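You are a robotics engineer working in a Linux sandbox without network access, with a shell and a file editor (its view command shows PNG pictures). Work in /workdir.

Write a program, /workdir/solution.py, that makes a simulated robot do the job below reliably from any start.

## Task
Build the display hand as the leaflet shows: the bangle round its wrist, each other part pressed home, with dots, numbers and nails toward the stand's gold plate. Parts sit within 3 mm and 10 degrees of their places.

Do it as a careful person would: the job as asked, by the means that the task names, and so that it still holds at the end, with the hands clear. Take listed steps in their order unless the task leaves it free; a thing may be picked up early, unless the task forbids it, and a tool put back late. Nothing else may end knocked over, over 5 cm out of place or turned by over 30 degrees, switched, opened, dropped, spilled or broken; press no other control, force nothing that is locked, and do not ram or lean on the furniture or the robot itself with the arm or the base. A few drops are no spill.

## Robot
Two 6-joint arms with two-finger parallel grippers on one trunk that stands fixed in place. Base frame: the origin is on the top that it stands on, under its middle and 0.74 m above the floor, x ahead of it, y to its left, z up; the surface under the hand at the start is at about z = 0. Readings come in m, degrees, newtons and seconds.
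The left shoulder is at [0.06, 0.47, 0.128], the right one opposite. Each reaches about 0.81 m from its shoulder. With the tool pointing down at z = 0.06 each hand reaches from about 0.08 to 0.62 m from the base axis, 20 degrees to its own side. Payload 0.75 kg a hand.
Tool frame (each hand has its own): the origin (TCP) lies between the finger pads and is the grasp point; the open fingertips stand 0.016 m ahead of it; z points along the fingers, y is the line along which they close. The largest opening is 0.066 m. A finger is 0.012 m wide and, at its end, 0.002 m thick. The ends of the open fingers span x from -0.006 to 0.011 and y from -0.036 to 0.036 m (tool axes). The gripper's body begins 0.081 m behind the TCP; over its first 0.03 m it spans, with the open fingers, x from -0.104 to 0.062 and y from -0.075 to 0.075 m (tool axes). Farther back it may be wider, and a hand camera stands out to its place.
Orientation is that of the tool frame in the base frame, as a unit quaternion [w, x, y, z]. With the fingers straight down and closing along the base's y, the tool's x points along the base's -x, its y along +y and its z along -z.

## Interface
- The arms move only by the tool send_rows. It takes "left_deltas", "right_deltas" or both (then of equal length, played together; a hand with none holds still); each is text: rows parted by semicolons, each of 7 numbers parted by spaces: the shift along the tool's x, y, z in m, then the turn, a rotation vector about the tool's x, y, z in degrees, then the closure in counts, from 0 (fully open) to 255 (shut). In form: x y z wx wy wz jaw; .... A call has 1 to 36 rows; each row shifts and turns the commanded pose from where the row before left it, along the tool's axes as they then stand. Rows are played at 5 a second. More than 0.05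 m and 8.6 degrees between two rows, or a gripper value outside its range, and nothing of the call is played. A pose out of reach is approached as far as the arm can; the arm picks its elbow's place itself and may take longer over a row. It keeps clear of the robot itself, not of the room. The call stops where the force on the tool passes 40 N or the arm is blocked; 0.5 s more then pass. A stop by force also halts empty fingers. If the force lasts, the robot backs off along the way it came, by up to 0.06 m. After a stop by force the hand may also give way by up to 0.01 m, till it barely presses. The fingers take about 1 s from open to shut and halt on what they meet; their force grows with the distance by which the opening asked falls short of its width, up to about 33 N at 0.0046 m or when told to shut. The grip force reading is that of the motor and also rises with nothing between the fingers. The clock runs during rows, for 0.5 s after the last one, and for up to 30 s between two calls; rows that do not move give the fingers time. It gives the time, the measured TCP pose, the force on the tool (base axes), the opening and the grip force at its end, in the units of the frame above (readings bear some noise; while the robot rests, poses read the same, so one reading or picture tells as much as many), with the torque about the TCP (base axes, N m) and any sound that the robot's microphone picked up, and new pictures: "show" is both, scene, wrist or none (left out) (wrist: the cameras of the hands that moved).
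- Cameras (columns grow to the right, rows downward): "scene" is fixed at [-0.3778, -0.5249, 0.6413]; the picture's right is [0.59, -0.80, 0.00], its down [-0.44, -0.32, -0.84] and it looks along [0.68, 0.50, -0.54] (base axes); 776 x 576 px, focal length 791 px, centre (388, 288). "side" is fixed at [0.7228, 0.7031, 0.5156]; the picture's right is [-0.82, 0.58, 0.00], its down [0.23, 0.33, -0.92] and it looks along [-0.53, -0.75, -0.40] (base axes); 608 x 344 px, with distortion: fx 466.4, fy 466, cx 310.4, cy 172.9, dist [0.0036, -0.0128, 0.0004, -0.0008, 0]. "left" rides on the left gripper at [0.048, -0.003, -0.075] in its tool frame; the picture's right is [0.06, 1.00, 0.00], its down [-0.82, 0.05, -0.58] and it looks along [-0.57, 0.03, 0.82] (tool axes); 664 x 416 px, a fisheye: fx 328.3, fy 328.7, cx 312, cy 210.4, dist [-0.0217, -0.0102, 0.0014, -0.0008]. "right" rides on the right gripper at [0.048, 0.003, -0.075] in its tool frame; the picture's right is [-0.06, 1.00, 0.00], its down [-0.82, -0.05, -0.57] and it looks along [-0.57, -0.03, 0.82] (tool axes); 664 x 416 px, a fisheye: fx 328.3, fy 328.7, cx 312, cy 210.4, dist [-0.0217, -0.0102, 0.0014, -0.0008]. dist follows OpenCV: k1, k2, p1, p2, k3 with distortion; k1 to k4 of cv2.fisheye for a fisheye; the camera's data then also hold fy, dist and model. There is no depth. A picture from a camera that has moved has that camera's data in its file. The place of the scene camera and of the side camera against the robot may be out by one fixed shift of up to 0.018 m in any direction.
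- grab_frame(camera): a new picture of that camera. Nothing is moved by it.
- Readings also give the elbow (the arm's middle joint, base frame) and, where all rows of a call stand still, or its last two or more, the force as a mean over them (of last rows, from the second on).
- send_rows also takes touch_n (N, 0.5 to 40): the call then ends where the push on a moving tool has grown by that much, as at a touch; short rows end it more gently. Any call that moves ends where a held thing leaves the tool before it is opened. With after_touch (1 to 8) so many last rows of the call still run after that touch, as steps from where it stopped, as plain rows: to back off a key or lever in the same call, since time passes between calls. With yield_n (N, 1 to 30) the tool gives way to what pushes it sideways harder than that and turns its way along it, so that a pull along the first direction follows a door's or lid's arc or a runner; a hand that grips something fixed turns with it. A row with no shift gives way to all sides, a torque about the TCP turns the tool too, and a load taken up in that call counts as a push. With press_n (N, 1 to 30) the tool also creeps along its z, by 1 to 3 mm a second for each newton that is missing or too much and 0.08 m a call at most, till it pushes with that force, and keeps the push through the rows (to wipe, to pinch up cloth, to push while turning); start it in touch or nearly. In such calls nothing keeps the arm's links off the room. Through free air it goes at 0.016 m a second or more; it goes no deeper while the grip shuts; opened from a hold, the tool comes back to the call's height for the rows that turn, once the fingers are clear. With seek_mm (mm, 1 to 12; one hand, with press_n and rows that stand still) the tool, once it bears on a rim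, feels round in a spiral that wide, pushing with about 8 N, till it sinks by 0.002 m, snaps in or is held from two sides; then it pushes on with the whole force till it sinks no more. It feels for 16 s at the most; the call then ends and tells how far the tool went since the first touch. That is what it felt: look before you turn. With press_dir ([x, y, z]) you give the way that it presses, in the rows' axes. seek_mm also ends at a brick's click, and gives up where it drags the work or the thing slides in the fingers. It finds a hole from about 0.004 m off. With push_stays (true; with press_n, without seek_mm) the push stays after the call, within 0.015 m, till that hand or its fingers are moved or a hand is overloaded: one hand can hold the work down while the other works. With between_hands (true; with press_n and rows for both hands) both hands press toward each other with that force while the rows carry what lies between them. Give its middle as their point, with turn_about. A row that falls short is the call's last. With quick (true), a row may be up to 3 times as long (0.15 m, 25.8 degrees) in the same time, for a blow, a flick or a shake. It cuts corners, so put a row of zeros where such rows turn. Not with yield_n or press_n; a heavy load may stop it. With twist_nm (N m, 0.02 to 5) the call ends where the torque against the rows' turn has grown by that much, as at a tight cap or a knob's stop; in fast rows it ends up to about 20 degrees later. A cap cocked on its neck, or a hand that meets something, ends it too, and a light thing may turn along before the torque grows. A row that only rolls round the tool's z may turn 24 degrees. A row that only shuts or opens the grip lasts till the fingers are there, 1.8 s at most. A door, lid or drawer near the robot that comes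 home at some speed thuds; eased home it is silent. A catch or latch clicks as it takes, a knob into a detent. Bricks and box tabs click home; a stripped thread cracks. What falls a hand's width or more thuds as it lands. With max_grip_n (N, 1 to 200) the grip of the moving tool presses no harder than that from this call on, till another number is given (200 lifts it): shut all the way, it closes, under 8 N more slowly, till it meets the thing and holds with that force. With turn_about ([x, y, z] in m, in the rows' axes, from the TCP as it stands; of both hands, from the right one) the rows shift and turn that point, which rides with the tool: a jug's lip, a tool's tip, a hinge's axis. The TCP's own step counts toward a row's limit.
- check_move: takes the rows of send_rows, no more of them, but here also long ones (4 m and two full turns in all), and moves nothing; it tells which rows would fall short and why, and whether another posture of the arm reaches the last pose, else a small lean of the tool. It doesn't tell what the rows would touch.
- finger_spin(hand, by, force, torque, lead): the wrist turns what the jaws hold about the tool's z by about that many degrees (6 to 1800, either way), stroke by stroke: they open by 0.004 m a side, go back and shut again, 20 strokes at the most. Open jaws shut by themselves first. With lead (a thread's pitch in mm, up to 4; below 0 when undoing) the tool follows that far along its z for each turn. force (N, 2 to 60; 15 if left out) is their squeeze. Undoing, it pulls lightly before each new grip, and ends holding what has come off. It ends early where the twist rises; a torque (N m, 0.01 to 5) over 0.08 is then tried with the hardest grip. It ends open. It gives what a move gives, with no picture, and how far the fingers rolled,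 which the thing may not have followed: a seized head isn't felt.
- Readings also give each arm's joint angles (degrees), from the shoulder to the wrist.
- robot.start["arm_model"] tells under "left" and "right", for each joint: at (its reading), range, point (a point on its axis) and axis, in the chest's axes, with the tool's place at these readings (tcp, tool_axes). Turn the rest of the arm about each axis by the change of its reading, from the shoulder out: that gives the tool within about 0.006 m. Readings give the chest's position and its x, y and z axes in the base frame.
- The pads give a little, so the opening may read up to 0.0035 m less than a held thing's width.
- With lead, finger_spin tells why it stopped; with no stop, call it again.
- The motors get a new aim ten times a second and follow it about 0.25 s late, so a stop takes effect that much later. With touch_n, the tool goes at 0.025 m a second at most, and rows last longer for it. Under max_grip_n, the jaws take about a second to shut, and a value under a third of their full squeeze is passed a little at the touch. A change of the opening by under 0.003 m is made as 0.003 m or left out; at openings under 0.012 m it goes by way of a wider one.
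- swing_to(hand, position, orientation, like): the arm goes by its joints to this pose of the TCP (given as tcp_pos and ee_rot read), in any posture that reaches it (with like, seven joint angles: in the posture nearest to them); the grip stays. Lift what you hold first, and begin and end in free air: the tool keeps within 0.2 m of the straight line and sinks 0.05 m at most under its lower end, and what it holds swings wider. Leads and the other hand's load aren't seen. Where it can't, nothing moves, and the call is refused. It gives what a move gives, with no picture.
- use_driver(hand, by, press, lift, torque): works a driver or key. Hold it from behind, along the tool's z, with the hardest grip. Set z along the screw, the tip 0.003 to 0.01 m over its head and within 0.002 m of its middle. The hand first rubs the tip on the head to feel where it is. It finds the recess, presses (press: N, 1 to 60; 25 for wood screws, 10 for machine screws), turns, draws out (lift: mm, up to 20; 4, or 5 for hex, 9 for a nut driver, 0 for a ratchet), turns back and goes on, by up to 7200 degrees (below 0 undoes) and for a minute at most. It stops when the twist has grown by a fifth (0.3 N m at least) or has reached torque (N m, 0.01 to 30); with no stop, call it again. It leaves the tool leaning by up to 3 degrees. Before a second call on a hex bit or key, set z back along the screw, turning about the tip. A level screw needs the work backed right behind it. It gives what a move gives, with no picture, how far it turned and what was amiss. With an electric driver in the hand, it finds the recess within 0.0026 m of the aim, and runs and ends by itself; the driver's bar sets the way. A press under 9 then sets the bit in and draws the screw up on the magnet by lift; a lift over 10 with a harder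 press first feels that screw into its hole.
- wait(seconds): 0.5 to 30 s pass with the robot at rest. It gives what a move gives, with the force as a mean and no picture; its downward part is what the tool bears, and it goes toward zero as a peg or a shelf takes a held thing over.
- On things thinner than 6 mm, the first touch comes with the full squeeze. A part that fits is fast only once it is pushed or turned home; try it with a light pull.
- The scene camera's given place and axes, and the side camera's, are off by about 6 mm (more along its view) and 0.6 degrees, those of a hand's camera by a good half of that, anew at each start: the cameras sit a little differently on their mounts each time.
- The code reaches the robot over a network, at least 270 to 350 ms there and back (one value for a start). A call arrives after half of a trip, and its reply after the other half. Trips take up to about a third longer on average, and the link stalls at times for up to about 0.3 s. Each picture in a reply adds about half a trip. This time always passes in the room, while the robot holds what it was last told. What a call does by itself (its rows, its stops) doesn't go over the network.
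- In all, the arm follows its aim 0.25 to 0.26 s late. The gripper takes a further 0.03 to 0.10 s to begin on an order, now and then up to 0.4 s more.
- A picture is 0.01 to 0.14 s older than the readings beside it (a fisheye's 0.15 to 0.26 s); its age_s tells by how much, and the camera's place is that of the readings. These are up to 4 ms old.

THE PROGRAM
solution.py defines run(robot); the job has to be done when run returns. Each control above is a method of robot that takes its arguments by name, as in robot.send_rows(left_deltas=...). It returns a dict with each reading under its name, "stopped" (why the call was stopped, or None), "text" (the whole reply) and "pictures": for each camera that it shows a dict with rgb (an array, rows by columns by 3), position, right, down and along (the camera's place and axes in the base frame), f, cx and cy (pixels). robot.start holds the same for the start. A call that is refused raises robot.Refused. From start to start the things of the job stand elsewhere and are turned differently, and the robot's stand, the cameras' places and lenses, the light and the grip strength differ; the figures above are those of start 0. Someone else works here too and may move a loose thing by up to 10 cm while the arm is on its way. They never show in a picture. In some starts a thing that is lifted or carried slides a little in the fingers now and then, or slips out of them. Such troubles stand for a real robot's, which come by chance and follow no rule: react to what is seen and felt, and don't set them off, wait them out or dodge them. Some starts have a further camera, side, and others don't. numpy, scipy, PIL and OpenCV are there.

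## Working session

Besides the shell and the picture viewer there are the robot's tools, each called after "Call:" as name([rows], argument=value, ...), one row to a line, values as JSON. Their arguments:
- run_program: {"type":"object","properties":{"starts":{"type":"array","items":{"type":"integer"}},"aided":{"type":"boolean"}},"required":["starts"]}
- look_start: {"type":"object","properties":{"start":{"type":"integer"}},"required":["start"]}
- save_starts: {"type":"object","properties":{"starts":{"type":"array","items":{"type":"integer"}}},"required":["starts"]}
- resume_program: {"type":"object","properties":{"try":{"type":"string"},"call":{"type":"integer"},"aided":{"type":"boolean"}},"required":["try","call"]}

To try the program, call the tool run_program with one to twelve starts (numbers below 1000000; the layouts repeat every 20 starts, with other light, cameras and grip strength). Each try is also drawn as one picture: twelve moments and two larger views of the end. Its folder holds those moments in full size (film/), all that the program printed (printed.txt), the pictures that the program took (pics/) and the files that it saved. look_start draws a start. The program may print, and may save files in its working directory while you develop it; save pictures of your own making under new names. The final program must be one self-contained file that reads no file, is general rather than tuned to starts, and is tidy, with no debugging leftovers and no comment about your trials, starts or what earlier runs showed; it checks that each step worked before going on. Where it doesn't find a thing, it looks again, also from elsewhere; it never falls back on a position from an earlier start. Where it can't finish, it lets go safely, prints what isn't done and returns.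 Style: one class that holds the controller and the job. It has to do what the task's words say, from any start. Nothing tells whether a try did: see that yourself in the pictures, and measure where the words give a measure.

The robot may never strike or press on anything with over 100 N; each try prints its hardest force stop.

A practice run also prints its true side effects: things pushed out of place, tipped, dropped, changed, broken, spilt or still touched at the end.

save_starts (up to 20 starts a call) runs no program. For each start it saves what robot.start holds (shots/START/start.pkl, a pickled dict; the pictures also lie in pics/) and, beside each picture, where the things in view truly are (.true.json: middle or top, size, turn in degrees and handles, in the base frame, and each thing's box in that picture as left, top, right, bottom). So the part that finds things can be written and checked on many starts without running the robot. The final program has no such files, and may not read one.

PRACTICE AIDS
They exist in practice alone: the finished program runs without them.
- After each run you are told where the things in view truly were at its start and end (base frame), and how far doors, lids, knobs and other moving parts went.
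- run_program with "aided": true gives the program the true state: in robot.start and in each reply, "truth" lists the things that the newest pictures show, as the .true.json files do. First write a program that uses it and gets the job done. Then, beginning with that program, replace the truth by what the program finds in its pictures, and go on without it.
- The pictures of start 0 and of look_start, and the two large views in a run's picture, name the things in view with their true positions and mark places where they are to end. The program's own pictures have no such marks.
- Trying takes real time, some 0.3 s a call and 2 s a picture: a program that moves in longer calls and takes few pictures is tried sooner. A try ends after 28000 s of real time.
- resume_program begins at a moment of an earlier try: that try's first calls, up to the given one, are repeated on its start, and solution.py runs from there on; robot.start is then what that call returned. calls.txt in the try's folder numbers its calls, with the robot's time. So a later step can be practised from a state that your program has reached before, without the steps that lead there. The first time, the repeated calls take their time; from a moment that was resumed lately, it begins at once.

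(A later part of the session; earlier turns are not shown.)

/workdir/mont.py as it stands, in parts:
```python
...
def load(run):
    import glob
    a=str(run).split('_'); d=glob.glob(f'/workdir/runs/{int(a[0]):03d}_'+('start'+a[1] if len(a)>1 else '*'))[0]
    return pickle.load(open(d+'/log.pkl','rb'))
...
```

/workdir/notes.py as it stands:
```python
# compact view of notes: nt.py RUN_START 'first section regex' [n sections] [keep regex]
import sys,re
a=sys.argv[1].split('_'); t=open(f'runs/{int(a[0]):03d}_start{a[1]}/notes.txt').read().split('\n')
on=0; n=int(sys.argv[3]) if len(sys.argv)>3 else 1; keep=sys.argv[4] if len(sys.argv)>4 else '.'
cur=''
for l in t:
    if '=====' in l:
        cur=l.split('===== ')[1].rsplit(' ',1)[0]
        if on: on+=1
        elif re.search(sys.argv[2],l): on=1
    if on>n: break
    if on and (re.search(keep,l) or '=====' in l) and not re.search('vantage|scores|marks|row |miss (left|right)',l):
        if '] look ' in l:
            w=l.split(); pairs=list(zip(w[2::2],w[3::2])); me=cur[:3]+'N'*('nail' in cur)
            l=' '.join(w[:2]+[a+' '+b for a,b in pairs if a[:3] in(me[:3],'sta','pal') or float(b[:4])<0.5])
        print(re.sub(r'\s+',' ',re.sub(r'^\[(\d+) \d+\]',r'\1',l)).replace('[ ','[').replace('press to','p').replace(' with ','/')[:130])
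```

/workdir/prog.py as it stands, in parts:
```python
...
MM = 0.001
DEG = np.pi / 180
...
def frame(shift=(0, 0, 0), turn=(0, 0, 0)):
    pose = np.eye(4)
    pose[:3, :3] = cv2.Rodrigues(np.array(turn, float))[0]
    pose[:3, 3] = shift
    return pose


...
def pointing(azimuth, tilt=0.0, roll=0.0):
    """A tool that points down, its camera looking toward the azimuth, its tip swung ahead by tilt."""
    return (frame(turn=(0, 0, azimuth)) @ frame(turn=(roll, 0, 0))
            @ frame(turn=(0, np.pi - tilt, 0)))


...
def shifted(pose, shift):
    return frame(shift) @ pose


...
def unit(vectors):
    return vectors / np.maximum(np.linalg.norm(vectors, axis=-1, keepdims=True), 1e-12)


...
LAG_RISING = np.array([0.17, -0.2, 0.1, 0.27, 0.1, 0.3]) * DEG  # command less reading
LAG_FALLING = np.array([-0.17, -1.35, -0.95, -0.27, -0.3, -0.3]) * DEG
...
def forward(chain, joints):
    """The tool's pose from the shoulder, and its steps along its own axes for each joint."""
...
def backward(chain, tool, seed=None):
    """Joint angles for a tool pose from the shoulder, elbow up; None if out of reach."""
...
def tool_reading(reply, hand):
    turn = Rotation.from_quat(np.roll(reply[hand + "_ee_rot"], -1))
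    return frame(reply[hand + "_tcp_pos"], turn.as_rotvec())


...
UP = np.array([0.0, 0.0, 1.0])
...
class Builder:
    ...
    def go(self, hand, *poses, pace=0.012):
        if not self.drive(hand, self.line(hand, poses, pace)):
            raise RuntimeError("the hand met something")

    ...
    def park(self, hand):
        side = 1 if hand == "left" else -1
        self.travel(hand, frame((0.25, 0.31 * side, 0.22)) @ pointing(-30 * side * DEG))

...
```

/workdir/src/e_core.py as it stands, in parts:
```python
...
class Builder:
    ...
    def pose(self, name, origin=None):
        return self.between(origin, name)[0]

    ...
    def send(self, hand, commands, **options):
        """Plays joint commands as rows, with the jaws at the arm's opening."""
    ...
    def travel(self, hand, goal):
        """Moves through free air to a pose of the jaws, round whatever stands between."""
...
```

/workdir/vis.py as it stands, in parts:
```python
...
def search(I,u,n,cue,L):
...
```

```bash
cd /workdir && for s in 205 209 219; do echo == $s; grep -h "gripped\|plan " runs/009_start$s/notes.txt | sed 's/  */ /g' | cut -c1-170; done
```

```text
== 205
[15 35] plan wrist cost 0.75 spin 0.0 at [-2. 0. 58.5] z [-0. 0. -1.] y [-0. -1. 0.] q [ 68.1 34.1 64.4 -0.9 82.3 -35.8]
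[20 47] gripped 10.9 want 12.3 F [ 0.7 -2.5 3.1] [ 0.1 -0.3 0.3 0.1 0.1 0. ]
[39 82] plan bangle cost 9.91 spin 0.0 at [-0.6 38.3 20.1] z [-0.1 -0.3 -0.9] y [-0. -0.9 0.3] q [ 77.8 20.4 89.3 -19. 58.6 -19.3]
[48 98] gripped 7.4 want 8.7 F [-0.6 0.2 0.1] [-1.3 -0.9 0.3 0.1 -0.3 -0.3]
[77 142] plan palm cost 0.76 spin 0.0 at [-2. 0. 85.] z [-0. 0. -1.] y [-0. -1. 0.] q [ 67.5 34.3 51.1 -0.5 95.7 -37.3]
[88 165] gripped 23.0 want 24.0 F [-3.5 1.8 0.3] [-1. 0.2 0.4 -0.3 -0.3 -0.3]
[117 224] plan thumb cost 0.62 spin 0.0 at [ 2. 0. 34.] z [ 0. 0. -1.] y [0. 1. 0.] q [ 66.2 21.1 75.5 -1.9 84.2 -13.2]
[126 243] gripped 17.9 want 17.2 F [1.8 0.9 1.7] [-0.1 -0.4 1.2 0.1 -0. -0.3]
[146 278] plan little cost 1.03 spin 0.0 at [-0.7 0.2 38.1] z [ 0.2 -0.1 -1. ] y [0.3 1. 0. ] q [68.7 31.1 52.1 -3.2 85.9 4.3]
[155 302] gripped 12.9 want 13.1 F [1.2 0.5 1. ] [ 1. 0.6 -0.3 -0.4 0.2 0. ]
[173 334] plan index cost 0.65 spin 0.0 at [ 1.9 -0.5 48. ] z [ 0. -0. -1.] y [0.3 1. 0. ] q [67. 26.8 56.5 -2.3 97.9 2.3]
[179 351] gripped 14.4 want 15.0 F [-0.2 0.1 1.9] [-0.4 -0. -0.5 -0.1 0.1 0. ]
[200 388] plan ring cost 0.84 spin 0.0 at [ 0.6 -0.2 54.1] z [ 0.1 -0. -1. ] y [0.3 1. 0. ] q [68.1 32.7 45.6 -2.6 97. 3.3]
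[206 406] gripped 14.0 want 14.4 F [1.4 1.3 3.2] [-0. -0.1 1. -0.1 0.1 0. ]
[226 440] plan middle cost 0.68 spin 0.0 at [ 0.6 -0.2 61.1] z [ 0.1 -0. -1. ] y [0.3 1. 0. ] q [67.6 26.9 53.8 -2.7 94.5 3.1]
[234 461] gripped 14.8 want 15.4 F [-2.5 -0.6 0.8] [-0.1 0.1 0.2 0. -0.3 0. ]
[258 501] plan thumb nail cost 0.62 spin 0.0 at [ 0.6 0. 21.6] z [ 0.1 0. -1. ] y [0. 1. 0.] q [ 65.9 16.7 79.4 -1.3 79.4 -13.7]
[268 524] gripped 17.2 want 17.0 F [-2. -2.8 1.9] [ 0.5 -1.8 1.5 0.4 -0. 0.1]
[285 557] plan little nail cost 1.18 spin 0.0 at [-0.7 0. 21.6] z [ 0.2 0. -1. ] y [0. 1. 0.] q [ 67.5 31.4 48.7 -0. 88.8 -11. ]
[291 575] gripped 13.3 want 13.1 F [-1.9 -1.5 2.1] [-0.1 0.3 1. 0.1 0.2 0.2]
[313 613] plan index nail cost 0.66 spin 0.0 at [ 1.9 -0.5 21.5] z [ 0. -0. -1.] y [0.3 1. 0. ] q [ 67.2 27.2 52.7 -2.9 100.9 2.2]
[322 636] gripped 14.8 want 14.8 F [1.1 2.2 3.8] [ 0.9 0.5 0.1 0.2 -0.3 -0.1]
[347 680] plan ring nail cost 1.08 spin 0.0 at [-0.7 0.2 21.6] z [ 0.2 -0.1 -1. ] y [0.3 1. 0. ] q [68.4 25.9 54.6 -3.5 88.1 4.9]
[353 697] gripped 14.0 want 14.3 F [ 0.1 -1.8 3.2] [ 0.3 0.2 0.4 -0.1 -0.2 0.5]
[376 741] plan middle nail cost 0.69 spin 0.0 at [ 0.6 0. 21.6] z [ 0.1 0. -1. ] y [0. 1. 0.] q [ 67.4 27.1 50.6 -1.6 97. -11. ]
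[385 763] gripped 15.2 want 15.1 F [-1.6 -1. 2.4] [-0.2 -0.4 1.7 -0. -0.4 -0.2]
== 209
[13 30] plan wrist cost 0.66 spin 0.0 at [-2. 0. 58.5] z [-0. 0. -1.] y [-0. -1. 0.] q [61.9 29. 73.3 -2.1 80.1 15.1]
[18 39] gripped 10.9 want 12.3 F [0. 0.5 1.3] [-0.2 0.2 0.5 -0.2 0.1 -0.2]
[40 73] plan bangle cost 11.73 spin 0.0 at [ 0.6 38.3 20.1] z [ 0.1 -0.3 -0.9] y [ 0. 0.9 -0.3] q [ 72.6 39.4 57.4 -18. 98.2 -152.8]
[47 96] plan bangle cost 12.32 spin 0.0 at [-2. 38.3 20. ] z [-0. -0.3 -0.9] y [-0. -0.9 0.3] q [ 73.4 36.4 62.9 -20.5 91.2 28.6]
[55 111] gripped 6.9 want 8.7 F [ 1.3 -1.9 -0.1] [ 0.1 -0.5 0.6 -0. -0.2 -0.1]
[86 162] plan palm cost 0.66 spin 0.0 at [-0.6 0. 85.1] z [-0.1 0. -1. ] y [-0. -1. 0.] q [61.5 22.9 70.6 -2.7 83.6 14.3]
[91 174] gripped 23.0 want 24.0 F [0.8 0.4 0.8] [ 0.7 0.6 -1. -0.3 0.1 0.2]
[135 248] plan thumb cost 1.51 spin 0.0 at [ 0.6 0. 34.1] z [ 0.1 0. -1. ] y [0. 1. 0.] q [ 56.8 39.1 44.5 11.7 94.1 -68.6]
[140 261] gripped 17.8 want 17.2 F [0.8 2. 3.5] [-0.7 0.1 0.5 -0.3 -0.1 0.1]
[163 304] plan little cost 2.97 spin 0.0 at [-0.6 2.3 41.9] z [ 0.1 -0.3 -0.9] y [1. 0.3 0. ] q [68.6 34.2 45.9 0.7 81.4 17.9]
[168 316] gripped 12.5 want 13.1 F [-3.5 -2.4 2. ] [-0. -0. 1.9 -0.1 -0.3 -0.2]
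== 219
[15 34] plan wrist cost 0.88 spin 0.0 at [ 2. 0. 58.5] z [ 0. 0. -1.] y [0. 1. 0.] q [ 69.9 29.7 72.4 -2.5 77.9 -76. ]
[22 50] gripped 10.8 want 12.3 F [ 1.3 -2.6 -0.5] [-0.9 0.3 -0.4 -0.1 -0.2 -0.5]
[30 66] plan wrist cost 0.88 spin 0.0 at [ 2. 0. 58.5] z [ 0. 0. -1.] y [0. 1. 0.] q [ 69.9 29.7 72.3 -2.5 78. -76.1]
[39 84] gripped 10.8 want 12.3 F [ 0.4 -1.8 1.5] [ 0.1 -0.3 1.2 0.2 0. -0.2]
[60 113] plan bangle cost 4.63 spin 3.141592653589793 at [ 0.6 -38.3 20.1] z [ 0.1 0.3 -0.9] y [0. 0.9 0.3] q [ 70.4 10.6 104.4 -1.2 44.3 -77.2]
[65 124] gripped 6.4 want 8.7 F [-0.3 0. 0.6] [-0.5 -0.3 -0.2 -0.1 -0.2 -0.3]
[95 166] plan palm cost 0.92 spin 0.0 at [ 2. 0. 85.] z [ 0. 0. -1.] y [0. 1. 0.] q [ 70.1 29. 60.4 -3. 90.5 -75.5]
[103 180] gripped 23.2 want 24.0 F [ 2.3 -1.8 -0.1] [ 0.7 -0.9 0.9 0. 0.3 0.1]
[132 234] plan thumb cost 1.44 spin 0.0 at [-0.6 0. 34.1] z [-0.1 0. -1. ] y [-0. -1. 0.] q [65.7 41.2 41.3 1.5 92.2 37.1]
[141 255] gripped 17.6 want 17.2 F [-1.4 0.3 0.2] [ 0.2 1.7 0.8 -0.3 0. 0.1]
[160 284] plan little cost 0.66 spin 0.0 at [-1.4 -1.4 38. ] z [-0. -0. -1.] y [ 0.7 -0.7 0. ] q [69.9 26.3 58.8 4.4 94.8 -3.7]
[165 298] gripped 12.8 want 13.1 F [-0.6 0.6 2.3] [-0. 0.1 0.4 -0.5 -0.1 0.1]
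[183 327] plan index cost 1.02 spin 0.0 at [ 0.6 0.4 48.1] z [-0.2 -0.1 -1. ] y [ 0.5 -0.9 0. ] q [66.3 28.8 53.4 3.9 85.8 8.3]
[190 341] gripped 14.8 want 15.0 F [0.8 0.5 2.9] [ 0.8 -0.7 0.1 0.1 -0.2 0. ]
[210 370] plan ring cost 0.70 spin 0.0 at [-0.4 -0.4 54.1] z [-0.1 -0.1 -1. ] y [ 0.7 -0.7 0. ] q [68.2 25.8 56.7 5.4 91.7 -4.7]
[215 383] gripped 13.6 want 14.4 F [-1.1 0.2 2.1] [ 0.1 0.4 1.5 0.1 -0.2 0.3]
[237 417] plan middle cost 0.87 spin 0.0 at [-0.5 -0.3 61.1] z [-0.1 -0.1 -1. ] y [ 0.5 -0.9 0. ] q [67.4 31. 46.7 4. 96.4 9.4]
[246 434] gripped 15.2 want 15.4 F [-0.7 -0.6 -0.1] [-0.8 -0.5 2.2 0. 0.1 -0.2]
[268 466] plan thumb nail cost 2.29 spin 0.0 at [-0.6 0. 21.6] z [-0.1 0. -1. ] y [-0. -1. 0.] q [65.7 42.6 35.9 1.2 96.5 37.1]
[276 482] gripped 17.2 want 17.0 F [ 0.4 -1. 2.5] [ 0.4 0.2 -0.3 0.2 -0.1 0.1]
[292 507] plan little nail cost 0.69 spin 0.0 at [-1.9 -0.5 21.5] z [-0. -0. -1.] y [ 0.3 -1. 0. ] q [69.3 27.2 54.3 5.1 98.5 25.1]
[303 527] gripped 12.8 want 13.1 F [-1.9 -2.8 1.5] [ 0.2 -0.3 1.4 0.1 -0.1 0. ]
[319 554] plan index nail cost 1.53 spin 0.0 at [ 0.7 0.2 21.6] z [-0.2 -0.1 -1. ] y [ 0.3 -1. 0. ] q [67.5 29.6 49.4 0.6 89.4 23.2]
[326 570] gripped 14.4 want 14.8 F [0.7 1. 2.3] [ 0.2 -0.1 0.1 0.3 -0. -0.2]
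[360 621] plan ring nail cost 0.71 spin 0.0 at [-0.5 -0.3 21.6] z [-0.1 -0.1 -1. ] y [ 0.5 -0.9 0. ] q [68.6 24.7 54.8 4.3 93.1 11. ]
[367 636] gripped 13.6 want 14.3 F [-1.1 -2. 3.4] [-0.6 -1.2 0.7 0.4 -0. -0.2]
[391 674] plan middle nail cost 1.33 spin 0.0 at [-0.6 -0.2 21.6] z [-0.1 -0. -1. ] y [ 0.3 -1. 0. ] q [ 68.3 32.4 41.2 1.7 100.6 24.5]
[401 693] gripped 14.4 want 15.1 F [-1.3 -0.5 -0.2] [ 0.3 0.2 -7.7 0.5 -0.1 -0.1]
```

```bash
cd /workdir && cat exp1.py; cat solution.py; cat t19.py; grep -l "seek" runs/*/calls.txt; cat jl.py
```

```text
from dbg import *
class C(Dbg):
    def build(s):
        h='right'; arm=s.arms[h]; s.last_seen={}
        s.park(h); g=frame((0.25,-0.03,0.26))@pointing(65*DEG,5*DEG)
        s.travel(h,g); s.go(h,shifted(g,-UP*0.02))
        def step(j,d):
            c=arm.asked.copy(); c[j]+=d*DEG; s.swing(h,c-(arm.rising+arm.falling)/2)
        step(0,0)
        for j,d,n in ((4,0.12,7),(2,0.2,7),(1,0.2,8),(0,0.07,6),(3,0.12,6)):
            for k in range(n): step(j,d)
            for k in range(n+1): step(j,-d)
            s.send(h,[arm.asked])
import sys; sys.path.insert(0,'/workdir')
from exp1 import *
def run(robot): dev_run(robot,C)
from jl import *
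d=sys.argv[1]; L=pickle.load(open(d+'/log.pkl','rb')); C=chain_of(L[0][2],'right'); q0=None
for i,(k,a,r) in enumerate(L[5:],5):
    if 'refused' in r: print(i,r); continue
    q=backward(C,inverse(C.shoulder)@tool_reading(r,'right'),np.array(r['right_joint angles'])[JOINTS]*DEG)/DEG
    c1=np.array(a['like'])[JOINTS] if k=='swing_to' else c
    if q0 is None: q0=q; c0=c=c1
    j=np.abs(c1-c).argmax(); print(i,'%.0f'%r['time'],j if np.abs(c1-c).max()>0.01 else k[:2],'%d'%round((c1-c0)[j]*100),*((q-q0)*100).round().astype(int),'|',*np.round(r['right_wrist_force'][1:]).astype(int)); c=c1
import pickle,glob,sys; from dbg import *
def joint_log(d):
    L=pickle.load(open(d+'/log.pkl','rb')); st=L[0][2]; ch={h:chain_of(st,h) for h in('left','right')}
    q={h:ch[h].rest.copy() for h in ch}; c={h:None for h in ch}; out=[]
    for i,(k,a,r) in enumerate(L[1:],1):
        if k=='grab_frame' or 'refused' in r: continue
        h=a.get('hand') or ('left' if 'left_deltas' in a else 'right'); C=ch[h]
        q1=backward(C,inverse(C.shoulder)@tool_reading(r,h),np.array(r[h+'_joint angles'])[JOINTS]*DEG)
        if k=='swing_to': c[h]=np.array(a['like'])[JOINTS]*DEG
        elif c[h] is not None:
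            c0=c[h]; path=[c0]
            for row in a[h+'_deltas'].split(';'):
                v=np.array(row.split(),float); path.append(backward(C,moved(forward(C,path[-1])[0],v[:6]*[1,1,1,DEG,DEG,DEG]),path[-1]))
            c[h]=path[-1]
            out.append(Record(i=i,h=h,q0=q[h]/DEG,q1=q1/DEG,c=np.array(path)/DEG,F=np.array(r[h+'_wrist_force']),stop=r['stopped'],t=r['time']))
            if r['stopped']: c[h]=None
        q[h]=q1
    return out
```

```bash
cd /workdir && cat > exp1.py <<'EOF'
from dbg import *
class C(Dbg):
    def build(s):
        h='right'; arm=s.arms[h]; s.last_seen={}; rng=np.random.default_rng(1); out=[]
        s.park(h)
        for pi,g in enumerate((frame((0.23,-0.0,0.2))@pointing(65*DEG,3*DEG),frame((0.24,-0.12,0.13))@pointing(50*DEG,3*DEG))):
            s.travel(h,g); q0=arm.asked.copy(); T0=forward(arm.chain,q0)[0]
            def at(off,up): return backward(arm.chain,shifted(T0,off+UP*up*MM),q0)
            d=np.array([0.7,-1.7,-1.7,1.0,1.6,1.0])*DEG
            for kind in range(5):
                for k in range(12):
                    off=np.r_[rng.uniform(-1.5,1.5,2),0]*MM
                    if kind==0: path=[at(off,u) for u in (4,8,8,4,0,0)]
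                    if kind==1: path=[at(off,u) for u in (8,16,16,12,8,4,0,0)]
                    if kind==2: path=[at(off,0)+d*u for u in (.5,1,1,.75,.5,.25,0,0)]
                    if kind==3: path=[at(off,5)+d*u for u in (.5,1,1,.66,.33,0)]+[at(off,2.5),at(off,0),at(off,0)]
                    if kind==4:
                        rad=unit(T0[:3,3]*(1,1,0)); tan=np.cross(UP,rad)
                        path=[at(off+(rad*-5+tan*5)*u*MM,14*u) for u in (.5,1,1,.75,.5,.25,0,0)]
                    s.send(h,path); q1=arm.joints.copy(); p1=s.robot.last[h+'_tcp_pos']; r1=tool_reading(s.robot.last,h)
                    s.send(h,[at(off,-2.5),at(off,-5),at(off,-5)]); r2=tool_reading(s.robot.last,h)
                    out.append((pi,kind,off,arm.chain.shoulder@shifted(T0,off),r1,r2,at(off,0),q1,arm.joints.copy()))
        pickle.dump(out,open('cyc.pkl','wb'))
EOF
cat > t20.py <<'EOF'
from dbg import *
o=pickle.load(open(sys.argv[1]+'/cyc.pkl','rb')); np.set_printoptions(precision=2,suppress=True,linewidth=200)
for pi in sorted({x[0] for x in o}):
  for kind in sorted({x[1] for x in o}):
    r=[x for x in o if x[:2]==(pi,kind)][1:]
    if not r: continue
    rad=unit((r[0][3][:3,3]-(0.06,-0.47,0))*(1,1,0)); A=np.array([rad,np.cross(UP,rad),UP])
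    e1=np.array([A@(x[4][:3,3]-x[3][:3,3]) for x in r])/MM; e2=np.array([A@(x[5][:3,3]-x[4][:3,3]) for x in r])/MM
    dq=np.array([x[7]-x[6] for x in r])/DEG
    print(pi,kind,'q',(r[0][6]/DEG).round(),'end',e1.mean(0),'sd',e1.std(0),'| more',e2.mean(0),'sd',e2.std(0),'| dq sd',dq.std(0))
EOF
```

```text
(no output)
```

Call:
run_program(starts=[205])

```text
start 205: the program ran to its end; ended at 492 s after 244 calls; force stops 0; side effects: none; picture: runs/012_start205/film.png
truly, at the start (base frame, m): hand stand middle [0.255, -0.001, 0.017], turned 79.0 degrees; jade bangle middle [0.265, 0.304, 0.01], turned -86.0 degrees; wrist piece middle [0.272, 0.205, 0.032], turned -86.0 degrees; palm piece middle [0.373, 0.264, 0.046], turned -86.0 degrees; thumb piece middle [0.356, -0.291, 0.031], turned -95.0 degrees; index finger piece middle [0.366, -0.181, 0.038], turned -95.0 degrees; middle finger piece middle [0.353, -0.328, 0.044], turned -95.0 degrees; ring finger piece middle [0.363, -0.217, 0.041], turned -95.0 degrees; little finger piece middle [0.36, -0.254, 0.033], turned -95.0 degrees; red nail tip middle [0.272, -0.21, 0.021], turned -95.0 degrees; pink nail tip middle [0.263, -0.321, 0.021], turned -95.0 degrees; gold nail tip middle [0.275, -0.173, 0.021], turned -95.0 degrees; purple nail tip middle [0.269, -0.247, 0.021], turned -95.0 degrees; teal nail tip middle [0.266, -0.284, 0.021], turned -95.0 degrees; white finger tray middle [0.31, -0.25, 0.009], turned -95.0 degrees; grey hand part tray middle [0.313, 0.26, 0.006], turned -86.0 degrees
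truly, at the end (base frame, m): hand stand middle [0.255, -0.001, 0.017], turned 79.0 degrees; jade bangle middle [0.265, 0.304, 0.01], turned -86.0 degrees; wrist piece middle [0.272, 0.205, 0.032], turned -86.0 degrees; palm piece middle [0.373, 0.264, 0.046], turned -86.0 degrees; thumb piece middle [0.356, -0.291, 0.031], turned -95.0 degrees; index finger piece middle [0.366, -0.181, 0.038], turned -95.0 degrees; middle finger piece middle [0.353, -0.328, 0.044], turned -95.0 degrees; ring finger piece middle [0.363, -0.217, 0.041], turned -95.0 degrees; little finger piece middle [0.36, -0.254, 0.033], turned -95.0 degrees; red nail tip middle [0.272, -0.21, 0.021], turned -95.0 degrees; pink nail tip middle [0.263, -0.321, 0.021], turned -95.0 degrees; gold nail tip middle [0.275, -0.173, 0.021], turned -95.0 degrees; purple nail tip middle [0.269, -0.247, 0.021], turned -95.0 degrees; teal nail tip middle [0.266, -0.284, 0.021], turned -95.0 degrees; white finger tray middle [0.31, -0.25, 0.009], turned -95.0 degrees; grey hand part tray middle [0.313, 0.26, 0.006], turned -86.0 degrees
```

```bash
cd /workdir && python t20.py runs/012_start205
```

```text
0 0 q [71. 28. 55. -1. 94.  5.] end [-0.38 -0.   -8.27] sd [0.46 0.77 2.3 ] | more [ 0.09 -0.09 -7.03] sd [0.4  0.17 1.21] | dq sd [0.1  0.19 0.3  0.05 0.15 0.09]
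0 1 q [70. 27. 55. -1. 93.  5.] end [ -0.75  -0.01 -13.22] sd [0.55 0.73 2.11] | more [ 0.26 -0.06 -6.13] sd [0.36 0.16 1.17] | dq sd [0.08 0.25 0.29 0.05 0.15 0.08]
0 2 q [70. 28. 55. -1. 94.  5.] end [-2.42  1.   -5.54] sd [0.32 0.49 1.21] | more [ 0.08 -0.27 -6.06] sd [0.19 0.29 0.86] | dq sd [0.07 0.11 0.19 0.07 0.15 0.07]
0 3 q [70. 27. 56. -1. 93.  5.] end [-3.4   0.08 -6.12] sd [0.4  0.44 1.11] | more [-0.13 -0.05 -6.75] sd [0.28 0.19 0.79] | dq sd [0.06 0.17 0.37 0.08 0.29 0.09]
0 4 q [70. 28. 55. -1. 94.  5.] end [-4.13  0.94 -8.2 ] sd [0.23 0.69 1.83] | more [-0.09 -0.12 -5.89] sd [0.37 0.3  0.97] | dq sd [0.08 0.16 0.16 0.04 0.08 0.11]
1 0 q [ 63.   6. 100.  -1.  70.  13.] end [-5.37 -0.16 -9.57] sd [0.56 0.63 1.13] | more [ 0.12 -0.07 -2.7 ] sd [0.41 0.12 0.57] | dq sd [0.09 0.17 0.17 0.04 0.11 0.1 ]
1 1 q [ 63.   6. 100.  -1.  70.  14.] end [-5.25  0.26 -7.11] sd [0.46 0.73 1.08] | more [-0.26  0.13 -3.69] sd [0.49 0.19 0.71] | dq sd [0.11 0.13 0.11 0.05 0.06 0.13]
1 2 q [ 63.   6. 100.  -1.  70.  13.] end [-4.84  1.86 -5.02] sd [0.42 0.39 0.52] | more [-0.54 -0.34 -4.99] sd [0.37 0.33 0.56] | dq sd [0.09 0.11 0.17 0.12 0.19 0.18]
1 3 q [ 63.   6. 100.  -1.  70.  14.] end [-4.96  1.75 -4.87] sd [0.33 0.56 0.34] | more [-0.07 -0.17 -5.19] sd [0.56 0.25 0.46] | dq sd [0.12 0.06 0.07 0.1  0.09 0.14]
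1 4 q [ 63.   6. 100.  -1.  70.  13.] end [-5.72  1.31 -5.48] sd [0.66 0.56 0.69] | more [ 0.09 -0.22 -4.75] sd [0.47 0.36 0.55] | dq sd [0.08 0.12 0.18 0.04 0.11 0.09]
```

```bash
cd /workdir && cat > t21.py <<'EOF'
import re,glob,sys
for d in sys.argv[1:]:
    print('==',d); cur=None; line=''
    for l in open(f'runs/{d}/notes.txt'):
        if '=====' in l:
            if line: print(line[:230])
            line=l.split('===== ')[1].strip()[:13].ljust(13)
        m=re.search(r'press to (\S+) with (\d+) \[([^\]]*)\]',l)
        if m and 'bangle' not in line:
            v=[float(x) for x in m[3].split()]; line+=' %s:%.1f'%(m[2],v[2])+('(%.1f,%.1f)'%(v[0],v[1]) if m[2]=='0' and v[2]>3 else '')
        if 'snap' in l: line+=' SNAP'
    print(line[:230])
EOF
python t21.py 007_start3 007_start5 009_start205 009_start209 009_start219
```

```text
== 007_start3Traceback (most recent call last):
  File "/workdir/t21.py", line 4, in <module>
    for l in open(f'runs/{d}/notes.txt'):
             ~~~~^^^^^^^^^^^^^^^^^^^^^^^
FileNotFoundError: [Errno 2] No such file or directory: 'runs/007_start3/notes.txt'
```

```bash
cd /workdir && python t21.py 009_start205 009_start209 009_start219; grep -h "snap" runs/007_start3/printed.txt | cut -c1-120 | head -20
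```

```text
== 009_start205
wrist 0       0:10.1(0.7,-0.8) 0:4.0(0.4,-1.0) 0:1.8 8:1.3 SNAP 14:0.4 0:0.4
bangle 0     
palm 0        0:13.7(0.3,-0.2) 0:9.8(-0.2,-1.4) 0:4.6(-0.1,-0.7) 8:0.6 14:0.1 SNAP 20:-0.6 0:-0.6
thumb 0       0:8.0(-0.6,-0.6) 0:2.7 0:0.5 8:0.4 SNAP 14:-0.6 0:-0.7
little 0      0:8.8(0.5,0.0) 0:0.8 0:0.8 SNAP 8:-0.5 0:-0.5
index 0       0:9.3(-0.4,0.2) 0:9.5(1.1,0.1) 0:9.5(1.5,-0.0) SNAP 8:-0.8 0:-1.0
ring 0        0:5.8(-1.9,0.3) 0:0.8 0:1.1 8:0.8 14:0.8 SNAP 20:-0.3 0:-0.2
middle 0      0:8.5(-1.4,-0.2) 0:4.3(-1.4,0.5) 0:2.4 8:0.0 14:-0.1 SNAP 20:-1.0 0:-1.0
thumb nail 0  0:4.5(0.7,0.3) 0:4.4(0.5,0.3) 0:4.4(0.5,0.3) 8:0.8 SNAP 14:-0.9 0:-0.8
little nail 0 0:4.1(-0.0,0.6) 0:3.8(-0.1,0.6) 0:1.1 SNAP 8:-1.6 0:-1.5
index nail 0  0:6.1(-1.7,0.8) 0:6.1(-1.4,0.8) 0:6.1(-1.4,0.8) 8:5.9 14:0.1 20:0.0 26:-3.8 32:-3.9 0:-3.9
ring nail 0   0:8.8(1.5,0.1) 0:6.3(2.7,-0.6) 0:6.4(2.8,-0.6) 8:6.2 14:3.7 20:4.4 26:-7.4 32:-8.8 0:-8.1
middle nail 0 0:5.2(0.2,-0.3) 0:4.5(-0.2,-0.2) 0:2.5 SNAP 8:-1.7 0:-1.7
== 009_start209
wrist 0       0:11.1(0.9,0.2) 0:4.5(0.7,0.4) 0:1.5 8:1.1 14:1.0 SNAP 20:0.2 0:0.1
bangle 0     
bangle 1     
palm 0        0:15.7(-0.3,-4.2) 0:15.8(-0.6,-4.2) 0:15.8(-0.7,-4.1) 8:15.8 14:15.8 0:16.3(-1.3,-0.5) 0:14.2(-0.6,-0.8) 0:9.1(0.1,0.1) 0:4.5(0.0,0.3) 8:0.6 14:0.6 SNAP 20:-0.3 0:-0.4
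thumb 0       0:11.7(0.4,0.3) 0:9.6(-0.5,-0.7) 0:4.1(-0.5,-0.4) 8:1.6 14:1.7 SNAP 20:0.3 0:1.0
little 0      0:11.9(0.6,-1.3) 0:11.6(1.2,-2.4) 0:11.5(1.2,-2.2) 8:11.6 14:10.8 0:11.2(1.3,0.9) 0:10.8(1.5,-0.7) 0:10.7(1.6,-0.6) 0:10.7(1.3,0.1) 8:10.4 14:9.9 0:10.3(1.0,1.7)
little 1     
little 2     
little 3     
little 4     
== 009_start219
wrist 0      
wrist 1       0:12.1(-0.5,-0.3) 0:6.9(-0.5,-0.2) 0:2.2 8:1.5 SNAP 14:0.5 0:0.5
bangle 0     
palm 0        0:13.4(-0.4,-1.0) 0:2.0 0:2.2 8:0.8 SNAP 14:-0.4 0:-0.4
thumb 0       0:2.3 0:2.2 0:2.1 8:1.8 SNAP 14:0.6 0:0.8
little 0      0:6.6(-0.1,-0.9) 0:0.6 0:0.6 8:0.1 14:-0.3 SNAP 20:-1.2 0:-1.0
index 0       0:9.0(0.3,0.4) 0:1.5 0:1.4 8:1.1 SNAP 14:0.1 0:0.1
ring 0        0:9.3(-0.5,0.0) 0:5.4(-0.3,0.4) 0:1.5 8:1.2 14:1.1 SNAP 20:0.1 0:0.4
middle 0      0:3.6(0.0,-0.6) 0:1.2 0:1.1 8:0.9 14:0.8 SNAP 20:-0.5 0:-0.2
thumb nail 0  0:3.5(-0.4,-0.4) SNAP 0:1.0 0:1.2
little nail 0 0:6.5(0.3,-0.1) 0:5.2(0.2,0.1) SNAP 0:1.2 0:1.2
index nail 0  0:7.8(-2.2,-1.1) 0:8.0(-2.3,-0.0) 0:8.0(-2.1,-0.0) 8:7.6 14:6.7 0:6.6(-1.2,-0.1) 0:8.5(0.2,-0.2) 0:6.0(-0.2,-0.2) 0:5.5(-0.0,-0.1) SNAP 8:0.8 0:0.9
ring nail 0   0:5.4(1.9,0.2) 0:5.3(1.5,0.2) 0:5.3(1.5,0.1) 8:5.1 14:-0.4 20:-8.4 26:-8.4 32:-8.5 0:-8.0
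middle nail 0 0:8.8(0.3,-0.5) 0:8.7(0.3,-0.4) 0:8.6(0.2,-0.4) 8:8.5 14:8.3 0:8.0(0.5,0.1) 0:8.2(0.2,0.4) 0:7.0(-0.3,0.0) 0:6.8(-0.4,-0.0) 8:6.6 14:6.4 0:6.7(-0.1,0.1) 0:9.6(0.5,1.0) 0:7.7(0.7,1.4) 0:7.6(0.0,1.2) 8:7.4 14:7.4 0:7.7
middle nail 1 0:10.4(0.9,0.7) 0:8.9(0.4,0.3) 0:8.8(0.5,0.3) 8:8.2 14:7.9 0:8.0(0.5,0.2) 0:11.1(-1.1,0.7) 0:10.6(-2.0,0.2) 0:10.4(-2.8,-0.0) 8:9.0
middle nail 2
middle nail 3
middle nail 4
[27 47]   press to -0.5 with 16 True [-0.6  0.3  0.5 -0.5  1.4  0.7] F [ 2.   2.9 25.1] w 10.8 ['heard: snap']
[83 147]   press to -0.5 with 16 True [-0.4 -0.3  0.  -0.2 -0.4 -0. ] F [-1.5 -1.7 23.9] w 23.0 ['heard: snap']
[115 207]   press to 5.3 with 16 True [-0.8 -1.   1.2 -0.4  0.2 -0. ] F [ 0.   2.8 16.5] w 17.3 ['heard: snap']
[144 254]   press to -0.5 with 16 True [-0.7  0.3  0.3  0.1 -0.   0.1] F [-0.5  2.6 24.2] w 12.6 ['heard: snap']
[169 296]   press to -0.5 with 24 True [-0.3 -0.4  0.4  0.2  0.3 -0.1] F [ 1.   4.3 31.9] w 14.0 ['heard: snap']
[200 348]   press to -0.5 with 8 True [-0.4  0.7  1.   0.3 -0.1  0. ] F [ 1.7  6.1 17.5] w 13.7 ['heard: snap']
[229 398]   press to -0.5 with 16 True [-0.4  0.5  0.8  0.2  0.   0.1] F [-2.  -5.6 21. ] w 14.8 ['heard: snap']
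[255 447]   press to -0.5 with 8 True [-0.2 -0.1 -0.4  0.  -0.2  0. ] F [-0.3 -1.5 14.1] w 16.9 ['heard: snap']
[281 492]   press to -0.5 with 8 True [-0.3  0.   0.7  0.1  0.   0. ] F [ 1.3  3.1 17.2] w 12.6 ['heard: snap']
[311 544]   press to -0.5 with 8 True [-0.3  0.3  0.2  0.1  0.   0. ] F [-2.1 -3.9 10.7] w 14.8 ['heard: snap']
[342 596]   press to -0.5 with 8 True [-0.2 -0.2 -1.  -0.1 -0.  -0.1] F [-1.3 -3.5 11.6] w 14.0 ['heard: snap']
[369 644]   press to -0.5 with 8 True [-0.7  0.2  0.1  0.1 -0.  -0. ] F [-3.5 -7.8  5.8] w 14.8 ['heard: snap']
```

```bash
cd /workdir && ls runs/009_start205 | grep -v "^o" ; ls runs/009_start205/film; cat om.py; python notes.py 9_205 'index nail' 2 | cut -c1-150; python notes.py 9_219 'ring nail' 1 | cut -c1-150
```

```text
calls.txt
film
film.png
log.pkl
notes.txt
pics
printed.txt
solution.py
00_0s.png
01_42s.png
02_71s.png
03_106s.png
04_150s.png
05_186s.png
06_259s.png
07_320s.png
08_450s.png
09_630s.png
10_699s.png
11_805s.png
import sys,glob; from mont import *
a=sys.argv[1].split('_'); d=f'runs/{int(a[0]):03d}_start{a[1]}'
box=[int(v) for v in sys.argv[3].split(',')] if len(sys.argv)>3 else [170,0,470,260]
ims=[lab(cv2.imread(f'{d}/o{int(n):03d}.jpg')[2*box[1]:2*box[3],2*box[0]:2*box[2]],n) for n in sys.argv[2].split(',')]
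grid(ims,3 if len(ims)>4 else 2,'v/m.png')
313 ===== index nail 0
313 plan index nail cost 0.66 spin 0.0 at [1.9 -0.5 21.5] z [0. -0. -1.] y [0.3 1. 0. ] q [67.2 27.2 52.7 -2.9 100.9 2.2]
[316] look indN 0.89/46/0.7
322 gripped 14.8 want 14.8 F [1.1 2.2 3.8] [0.9 0.5 0.1 0.2 -0.3 -0.1]
[324] look indN 0.86/43/0.6
[327] look sta 0.92/146/1.1 pal 0.77/122/0.2 ind 0.64/41/0.2 indN 0.79/44/0.3
[330] look sta 0.93/172/0.4 pal 0.78/101/0.2 ind 0.74/30/0.4 indN 0.76/14/0.2
331 miss index nail [-0.5 -0.3 1.3 0.1 -0.4 -0.3] F [5. 10.8 2.6]
332 miss index nail [1.2 -1.8 0.6 -0.2 -0.6 -0.3] F [4.1 8.9 2.8]
333 miss index nail [-0.6 1.8 1. 0.4 0.1 0.2] F [4.8 9.5 2.6]
334 miss index nail [-0.6 0.8 1.1 0.2 -0. 0.2] F [2.1 5.6 0.5]
336 p 3.5/0 [-1.7 0.8 6.1 0.2 -0. 0.1] F [3.5 8.9 5.2] w 14.4
337 p 0.1/0 [-1.4 0.8 6.1 0.1 -0.3 0.1] F [0. 0.7 16. ] w 14.4
338 p 0.1/0 [-1.4 0.8 6.1 0.1 -0.3 0.1] F [-0.6 1. 14.6] w 14.4
339 p 0.1/8 [-1.5 0.8 5.9 -0.2 -0.3 0.1] F [0.2 1.5 24.7] w 14.4
340 p -0.1/14 [-3.2 1.2 0.1 0. 0.5 -0.1] F [-1.1 0.1 22.6] w 14.4
341 p -0.5/20 [-3. 1.1 0. 0. 0.5 -0.1] F [-5.4 -9.6 22.5] w 14.4
342 p -0.5/26 [-2.5 0.7 -3.8 0.1 1. -0.1] F [-3.2 -9. 23.6] w 14.0
343 p -0.5/32 [-2.8 0.9 -3.9 0.1 1. -0.1] F [-1. -1.3 18.8] w 13.7
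344 p -3.9/0 [-2.1 0.9 -3.9 0.1 0.6 0. ] F [1.8 5.6 1. ] w 13.7
[347] look sta 0.92/159/0.3 pal 0.78/119/0.1 ind 0.56/19/0.2 indN 0.41/18/0.6
347 seated index nail [0. 0. 0. 0. 0. 0.] False
347 ===== ring nail 0
347 plan ring nail cost 1.08 spin 0.0 at [-0.7 0.2 21.6] z [0.2 -0.1 -1. ] y [0.3 1. 0. ] q [68.4 25.9 54.6 -3.5 88.1 4.9]
[350] look rinN 0.88/53/1.0
353 gripped 14.0 want 14.3 F [0.1 -1.8 3.2] [0.3 0.2 0.4 -0.1 -0.2 0.5]
[355] look rinN 0.88/48/0.5
[358] look sta 0.96/29/0.3 pal 0.84/44/0.2 rin 0.53/50/0.1 mid 0.38/39/0.2 rinN 0.90/46/0.1
[361] look sta 0.85/56/0.4 pal 0.78/72/0.1 ind 0.45/26/0.3 rin 0.63/28/0.2 indN 0.19/44/1.8 rinN 0.85/33/0.2
361 miss ring nail [0.7 -0.7 -1. 0. -0.7 -0.3] F [4.4 11.1 3. ]
362 miss ring nail [-0.7 -0.3 -1.1 -0.1 -0.5 0. ] F [2.6 5.8 1.8]
363 miss ring nail [1.2 -0.7 -0.7 -0.1 -0.9 0. ] F [2. 5.3 -0.8]
364 miss ring nail [-0. -0.2 -3.9 -0.1 -0.5 0. ] F [1.6 3.6 0.8]
365 p 8.4/0 [1.5 0.1 8.8 -0.1 -0. -0.1] F [3.3 11.9 3.4] w 14.0
366 p 2.8/0 [2.7 -0.6 6.3 -0.2 -0.6 -0.1] F [3.1 10.6 5.1] w 14.0
367 p 0.3/0 [2.8 -0.6 6.4 -0.3 -1.3 -0. ] F [4. 9.3 4.4] w 14.0
368 p 0.4/8 [2.3 -0.1 6.2 -0.1 -1.2 -0. ] F [-0.4 0.3 15.5] w 13.7
369 p 0.2/14 [1.9 0.3 3.7 -0.1 -0.4 0.2] F [0.4 1.6 19.5] w 13.7
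370 p -0.5/20 [-0.9 0.3 4.4 -0.3 -0.5 0. ] F [5.7 15.9 22.2] w 13.7
371 p -0.5/26 [-3.4 0.7 -7.4 0.3 1.8 0.3] F [-1.2 -2.1 22.6] w 13.3
372 p -0.5/32 [-4. 1. -8.8 0.3 1.7 0.3] F [6.9 15.2 27.1] w 13.7
373 p -8.8/0 [0. -0.2 -8.1 -0.1 -0. -0.2] F [1.2 6. 3.6] w 13.7
[376] look sta 0.84/51/0.1 pal 0.80/54/0.0 rin 0.74/19/0.1 rinN 0.57/24/0.7
376 seated ring nail [0. -0.1 0.6 0.1 0. 0.6] False
360 ===== ring nail 0
360 plan ring nail cost 0.71 spin 0.0 at [-0.5 -0.3 21.6] z [-0.1 -0.1 -1. ] y [0.5 -0.9 0. ] q [68.6 24.7 54.8 4.3 93.1 11. ]
[362] look rinN 0.89/52/0.4
367 gripped 13.6 want 14.3 F [-1.1 -2. 3.4] [-0.6 -1.2 0.7 0.4 -0. -0.2]
[369] look rinN 0.86/51/0.5
[371] look sta 0.95/109/0.6 pal 0.74/120/0.2 rin 0.79/44/1.1 rinN 0.93/51/0.2
[374] look sta 0.95/96/0.3 pal 0.64/111/0.2 lit 0.31/16/0.1 rin 0.70/31/0.5 rinN 0.92/33/0.2
375 miss ring nail [-0.3 1.7 1. -0. 0.1 -0.1] F [4.2 11.5 3.9]
376 miss ring nail [-1. 0.5 0.4 -0. 0.1 -0.1] F [4.6 12.2 3.8]
377 miss ring nail [-0.4 -0.3 0.6 -0. 0.1 -0.1] F [-0.5 -1.8 -3. ]
378 miss ring nail [0.4 -1.1 0.3 -0. 0.1 -0. ] F [2.2 5.6 1.3]
380 p 3.9/0 [1.9 0.2 5.4 0. 0.3 0.2] F [-0.5 0. -2.4] w 13.6
381 p -0.5/0 [1.5 0.2 5.3 -0.3 0.4 0.2] F [-0.4 -2.3 11.7] w 13.6
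382 p -0.5/0 [1.5 0.1 5.3 -0.3 0.4 -0.1] F [-3.9 -7.9 2.9] w 13.6
383 p -0.5/8 [1.3 0.1 5.1 -0.6 0.2 -0. ] F [-2.2 -5.9 12.3] w 13.6
384 p -0.5/14 [3.9 1.7 -0.4 0.2 -0.8 -0.2] F [-3.8 -7.8 17.3] w 14.0
385 p -0.5/20 [3.8 2.8 -8.4 0.8 -1.6 -0.1] F [-2.6 -8.9 14.8] w 13.2
386 p -0.5/26 [4.7 2.9 -8.4 0.6 -1.9 -0.2] F [-0.3 -4.3 11.5] w 13.2
387 p -0.5/32 [4.8 3. -8.5 0.6 -1.9 -0.3] F [3.4 6.8 21.4] w 13.2
388 p -8.5/0 [3.5 2.1 -8. 0.6 -0.5 -0.1] F [3.7 6.5 3.5] w 13.2
[391] look sta 0.94/97/0.5 pal 0.70/101/0.1 rinN 0.76/21/0.6
391 seated ring nail [0. -0.2 0.2 0.3 0.1 0.4] False
```

```bash
cd /workdir && cat > exp1.py <<'EOF'
from dbg import *
class C(Dbg):
    def drive(s,hand,path,push=None):
        arm=s.arms[hand]; r=super().drive(hand,path,push); arm.rising[:]=LAG_RISING; arm.falling[:]=LAG_FALLING; return r
    def build(s):
        h='right'; arm=s.arms[h]; s.last_seen={}; rng=np.random.default_rng(1); out=[]; J=h+' jaws'
        s.park(h)
        def sh(q,d): return backward(arm.chain,shifted(forward(arm.chain,q)[0],d),q)
        for pi,g0 in enumerate((frame((0.23,-0.0,0.2))@pointing(65*DEG,3*DEG),frame((0.24,-0.1,0.14))@pointing(50*DEG,3*DEG))):
            s.travel(h,g0)
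            rad=unit((g0[:3,3]-(0.06,-0.47,0))*(1,1,0)); tan=np.cross(UP,rad); A=np.array([rad,tan,UP])
            for kind in range(4):
                for k in range(8):
                    g=shifted(g0,rng.uniform(-10,10,3)*MM)
                    s.go(h,shifted(g,UP*0.025+np.r_[rng.uniform(-10,10,2),0]*MM),shifted(g,UP*0.018),g)
                    seq=[]
                    for c in range(7):
                        miss=g[:3,3]-s.pose(J)[:3,3]; seq.append(A@miss/MM)
                        if (np.hypot(*miss[:2])<0.55*MM and abs(miss[2])<2.5*MM and c) or c==6: break
                        gain=0.7 if kind>=2 else 1.0
                        t=sh(arm.asked,miss*(gain,gain,0.6))
                        if kind in(0,2):
                            if abs(miss@tan)>0.35*MM:
                                for j in (0,3):
                                    way=np.sign(miss@tan)*np.sign(tan@(forward(arm.chain,t+np.eye(6)[j]*1e-3)[0]-forward(arm.chain,t)[0])[:3,3])
                                    if j==0: t[j]=arm.joints[j]+way*(abs(t[j]-arm.asked[j])+0.12*DEG)
                            path=[sh(t,UP*u*MM) for u in (5,10,10,7.5,5,2.5,0,0)]
                        elif kind==1: path=[sh(t,UP*u*MM+tan*v*MM) for u,v in ((5,2),(10,5),(10,5),(7.5,3),(5,1),(2.5,0),(0,0),(0,0))]
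                        else: path=[sh(t,UP*u*MM+tan*v*MM) for u,v in ((5,2),(10,5),(10,5),(9,3.5),(7.5,2),(6,1),(4.5,.3),(3,0),(1.5,0),(0,0),(0,0))]
                        s.send(h,path)
                    fin=[]
                    for c in range(2):
                        t=arm.asked.copy(); s.send(h,[sh(t,-UP*u*MM) for u in (2,4,4)]); fin.append(A@(g[:3,3]-s.pose(J)[:3,3])/MM)
                    out.append((pi,kind,np.array(seq),np.array(fin)))
        pickle.dump(out,open('cyc.pkl','wb'))
EOF
cat > t20.py <<'EOF'
from dbg import *
o=pickle.load(open(sys.argv[1]+'/cyc.pkl','rb')); np.set_printoptions(precision=2,suppress=True,linewidth=200)
rms=lambda a: np.sqrt(np.mean(np.square(a),0))
for pi in sorted({x[0] for x in o}):
  for kind in sorted({x[1] for x in o}):
    r=[x for x in o if x[:2]==(pi,kind)]
    print(pi,kind,'n',[len(x[2])-1 for x in r],'first',rms([x[2][0] for x in r]),'2nd',rms([x[2][1] for x in r]),'later',rms([m for x in r for m in x[2][2:]]),'fin1',rms([x[3][0,:2] for x in r]),'fin2',rms([x[3][1,:2] for x in r]),'dz',np.mean([x[3][1,2]-x[2][-1,2] for x in r]).round(1),np.std([x[3][1,2]-x[2][-1,2] for x in r]).round(1))
EOF
```

```text
(no output)
```

Call:
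run_program(starts=[205])

```text
start 205: the program ran to its end; ended at 1085 s after 452 calls; force stops 0; side effects: none; picture: runs/013_start205/film.png
truly, at the start (base frame, m): hand stand middle [0.255, -0.001, 0.017], turned 79.0 degrees; jade bangle middle [0.265, 0.304, 0.01], turned -86.0 degrees; wrist piece middle [0.272, 0.205, 0.032], turned -86.0 degrees; palm piece middle [0.373, 0.264, 0.046], turned -86.0 degrees; thumb piece middle [0.356, -0.291, 0.031], turned -95.0 degrees; index finger piece middle [0.366, -0.181, 0.038], turned -95.0 degrees; middle finger piece middle [0.353, -0.328, 0.044], turned -95.0 degrees; ring finger piece middle [0.363, -0.217, 0.041], turned -95.0 degrees; little finger piece middle [0.36, -0.254, 0.033], turned -95.0 degrees; red nail tip middle [0.272, -0.21, 0.021], turned -95.0 degrees; pink nail tip middle [0.263, -0.321, 0.021], turned -95.0 degrees; gold nail tip middle [0.275, -0.173, 0.021], turned -95.0 degrees; purple nail tip middle [0.269, -0.247, 0.021], turned -95.0 degrees; teal nail tip middle [0.266, -0.284, 0.021], turned -95.0 degrees; white finger tray middle [0.31, -0.25, 0.009], turned -95.0 degrees; grey hand part tray middle [0.313, 0.26, 0.006], turned -86.0 degrees
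truly, at the end (base frame, m): hand stand middle [0.255, -0.001, 0.017], turned 79.0 degrees; jade bangle middle [0.265, 0.304, 0.01], turned -86.0 degrees; wrist piece middle [0.272, 0.205, 0.032], turned -86.0 degrees; palm piece middle [0.373, 0.264, 0.046], turned -86.0 degrees; thumb piece middle [0.356, -0.291, 0.031], turned -95.0 degrees; index finger piece middle [0.366, -0.181, 0.038], turned -95.0 degrees; middle finger piece middle [0.353, -0.328, 0.044], turned -95.0 degrees; ring finger piece middle [0.363, -0.217, 0.041], turned -95.0 degrees; little finger piece middle [0.36, -0.254, 0.033], turned -95.0 degrees; red nail tip middle [0.272, -0.21, 0.021], turned -95.0 degrees; pink nail tip middle [0.263, -0.321, 0.021], turned -95.0 degrees; gold nail tip middle [0.275, -0.173, 0.021], turned -95.0 degrees; purple nail tip middle [0.269, -0.247, 0.021], turned -95.0 degrees; teal nail tip middle [0.266, -0.284, 0.021], turned -95.0 degrees; white finger tray middle [0.31, -0.25, 0.009], turned -95.0 degrees; grey hand part tray middle [0.313, 0.26, 0.006], turned -86.0 degrees
```

```bash
cd /workdir && python t20.py runs/013_start205
```

```text
0 0 n [1, 1, 4, 4, 5, 3, 1, 4] first [1.03 0.79 6.54] 2nd [0.49 0.52 3.24] later [0.39 0.52 1.97] fin1 [0.29 0.36] fin2 [0.49 0.66] dz 8.5 0.8
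0 1 n [3, 3, 2, 6, 3, 4, 3, 3] first [0.78 1.53 7.03] 2nd [0.6  1.59 1.99] later [0.37 0.49 1.93] fin1 [0.2  0.49] fin2 [0.53 0.42] dz 10.2 1.2
0 2 n [6, 6, 6, 6, 6, 6, 6, 6] first [1.21 2.01 7.03] 2nd [0.5  1.98 2.21] later [0.38 1.93 1.65] fin1 [0.52 1.7 ] fin2 [0.36 1.78] dz 9.5 1.6
0 3 n [4, 3, 3, 6, 3, 2, 3, 2] first [1.43 2.43 8.07] 2nd [0.68 2.44 1.83] later [0.48 0.49 1.96] fin1 [0.35 0.3 ] fin2 [0.46 0.37] dz 10.5 1.1
1 0 n [6, 6, 6, 6, 6, 6, 1, 6] first [2.17 1.8  4.  ] 2nd [0.7  1.77 2.06] later [0.45 1.76 1.3 ] fin1 [0.3  1.48] fin2 [0.54 1.46] dz 7.0 0.5
1 1 n [1, 2, 4, 2, 4, 3, 3, 2] first [0.6  1.49 4.39] 2nd [0.4  1.48 3.31] later [0.5  0.43 1.45] fin1 [0.81 0.34] fin2 [0.7  0.45] dz 6.3 0.7
1 2 n [6, 2, 6, 6, 5, 6, 6, 3] first [0.93 0.84 4.17] 2nd [0.76 0.8  3.04] later [0.44 0.91 1.61] fin1 [0.5  0.85] fin2 [0.6  0.73] dz 5.8 1.1
1 3 n [2, 4, 5, 4, 4, 2, 4, 3] first [1.39 2.27 4.59] 2nd [0.73 1.55 4.47] later [0.46 0.51 2.23] fin1 [0.35 0.38] fin2 [0.54 0.32] dz 5.6 0.8
```

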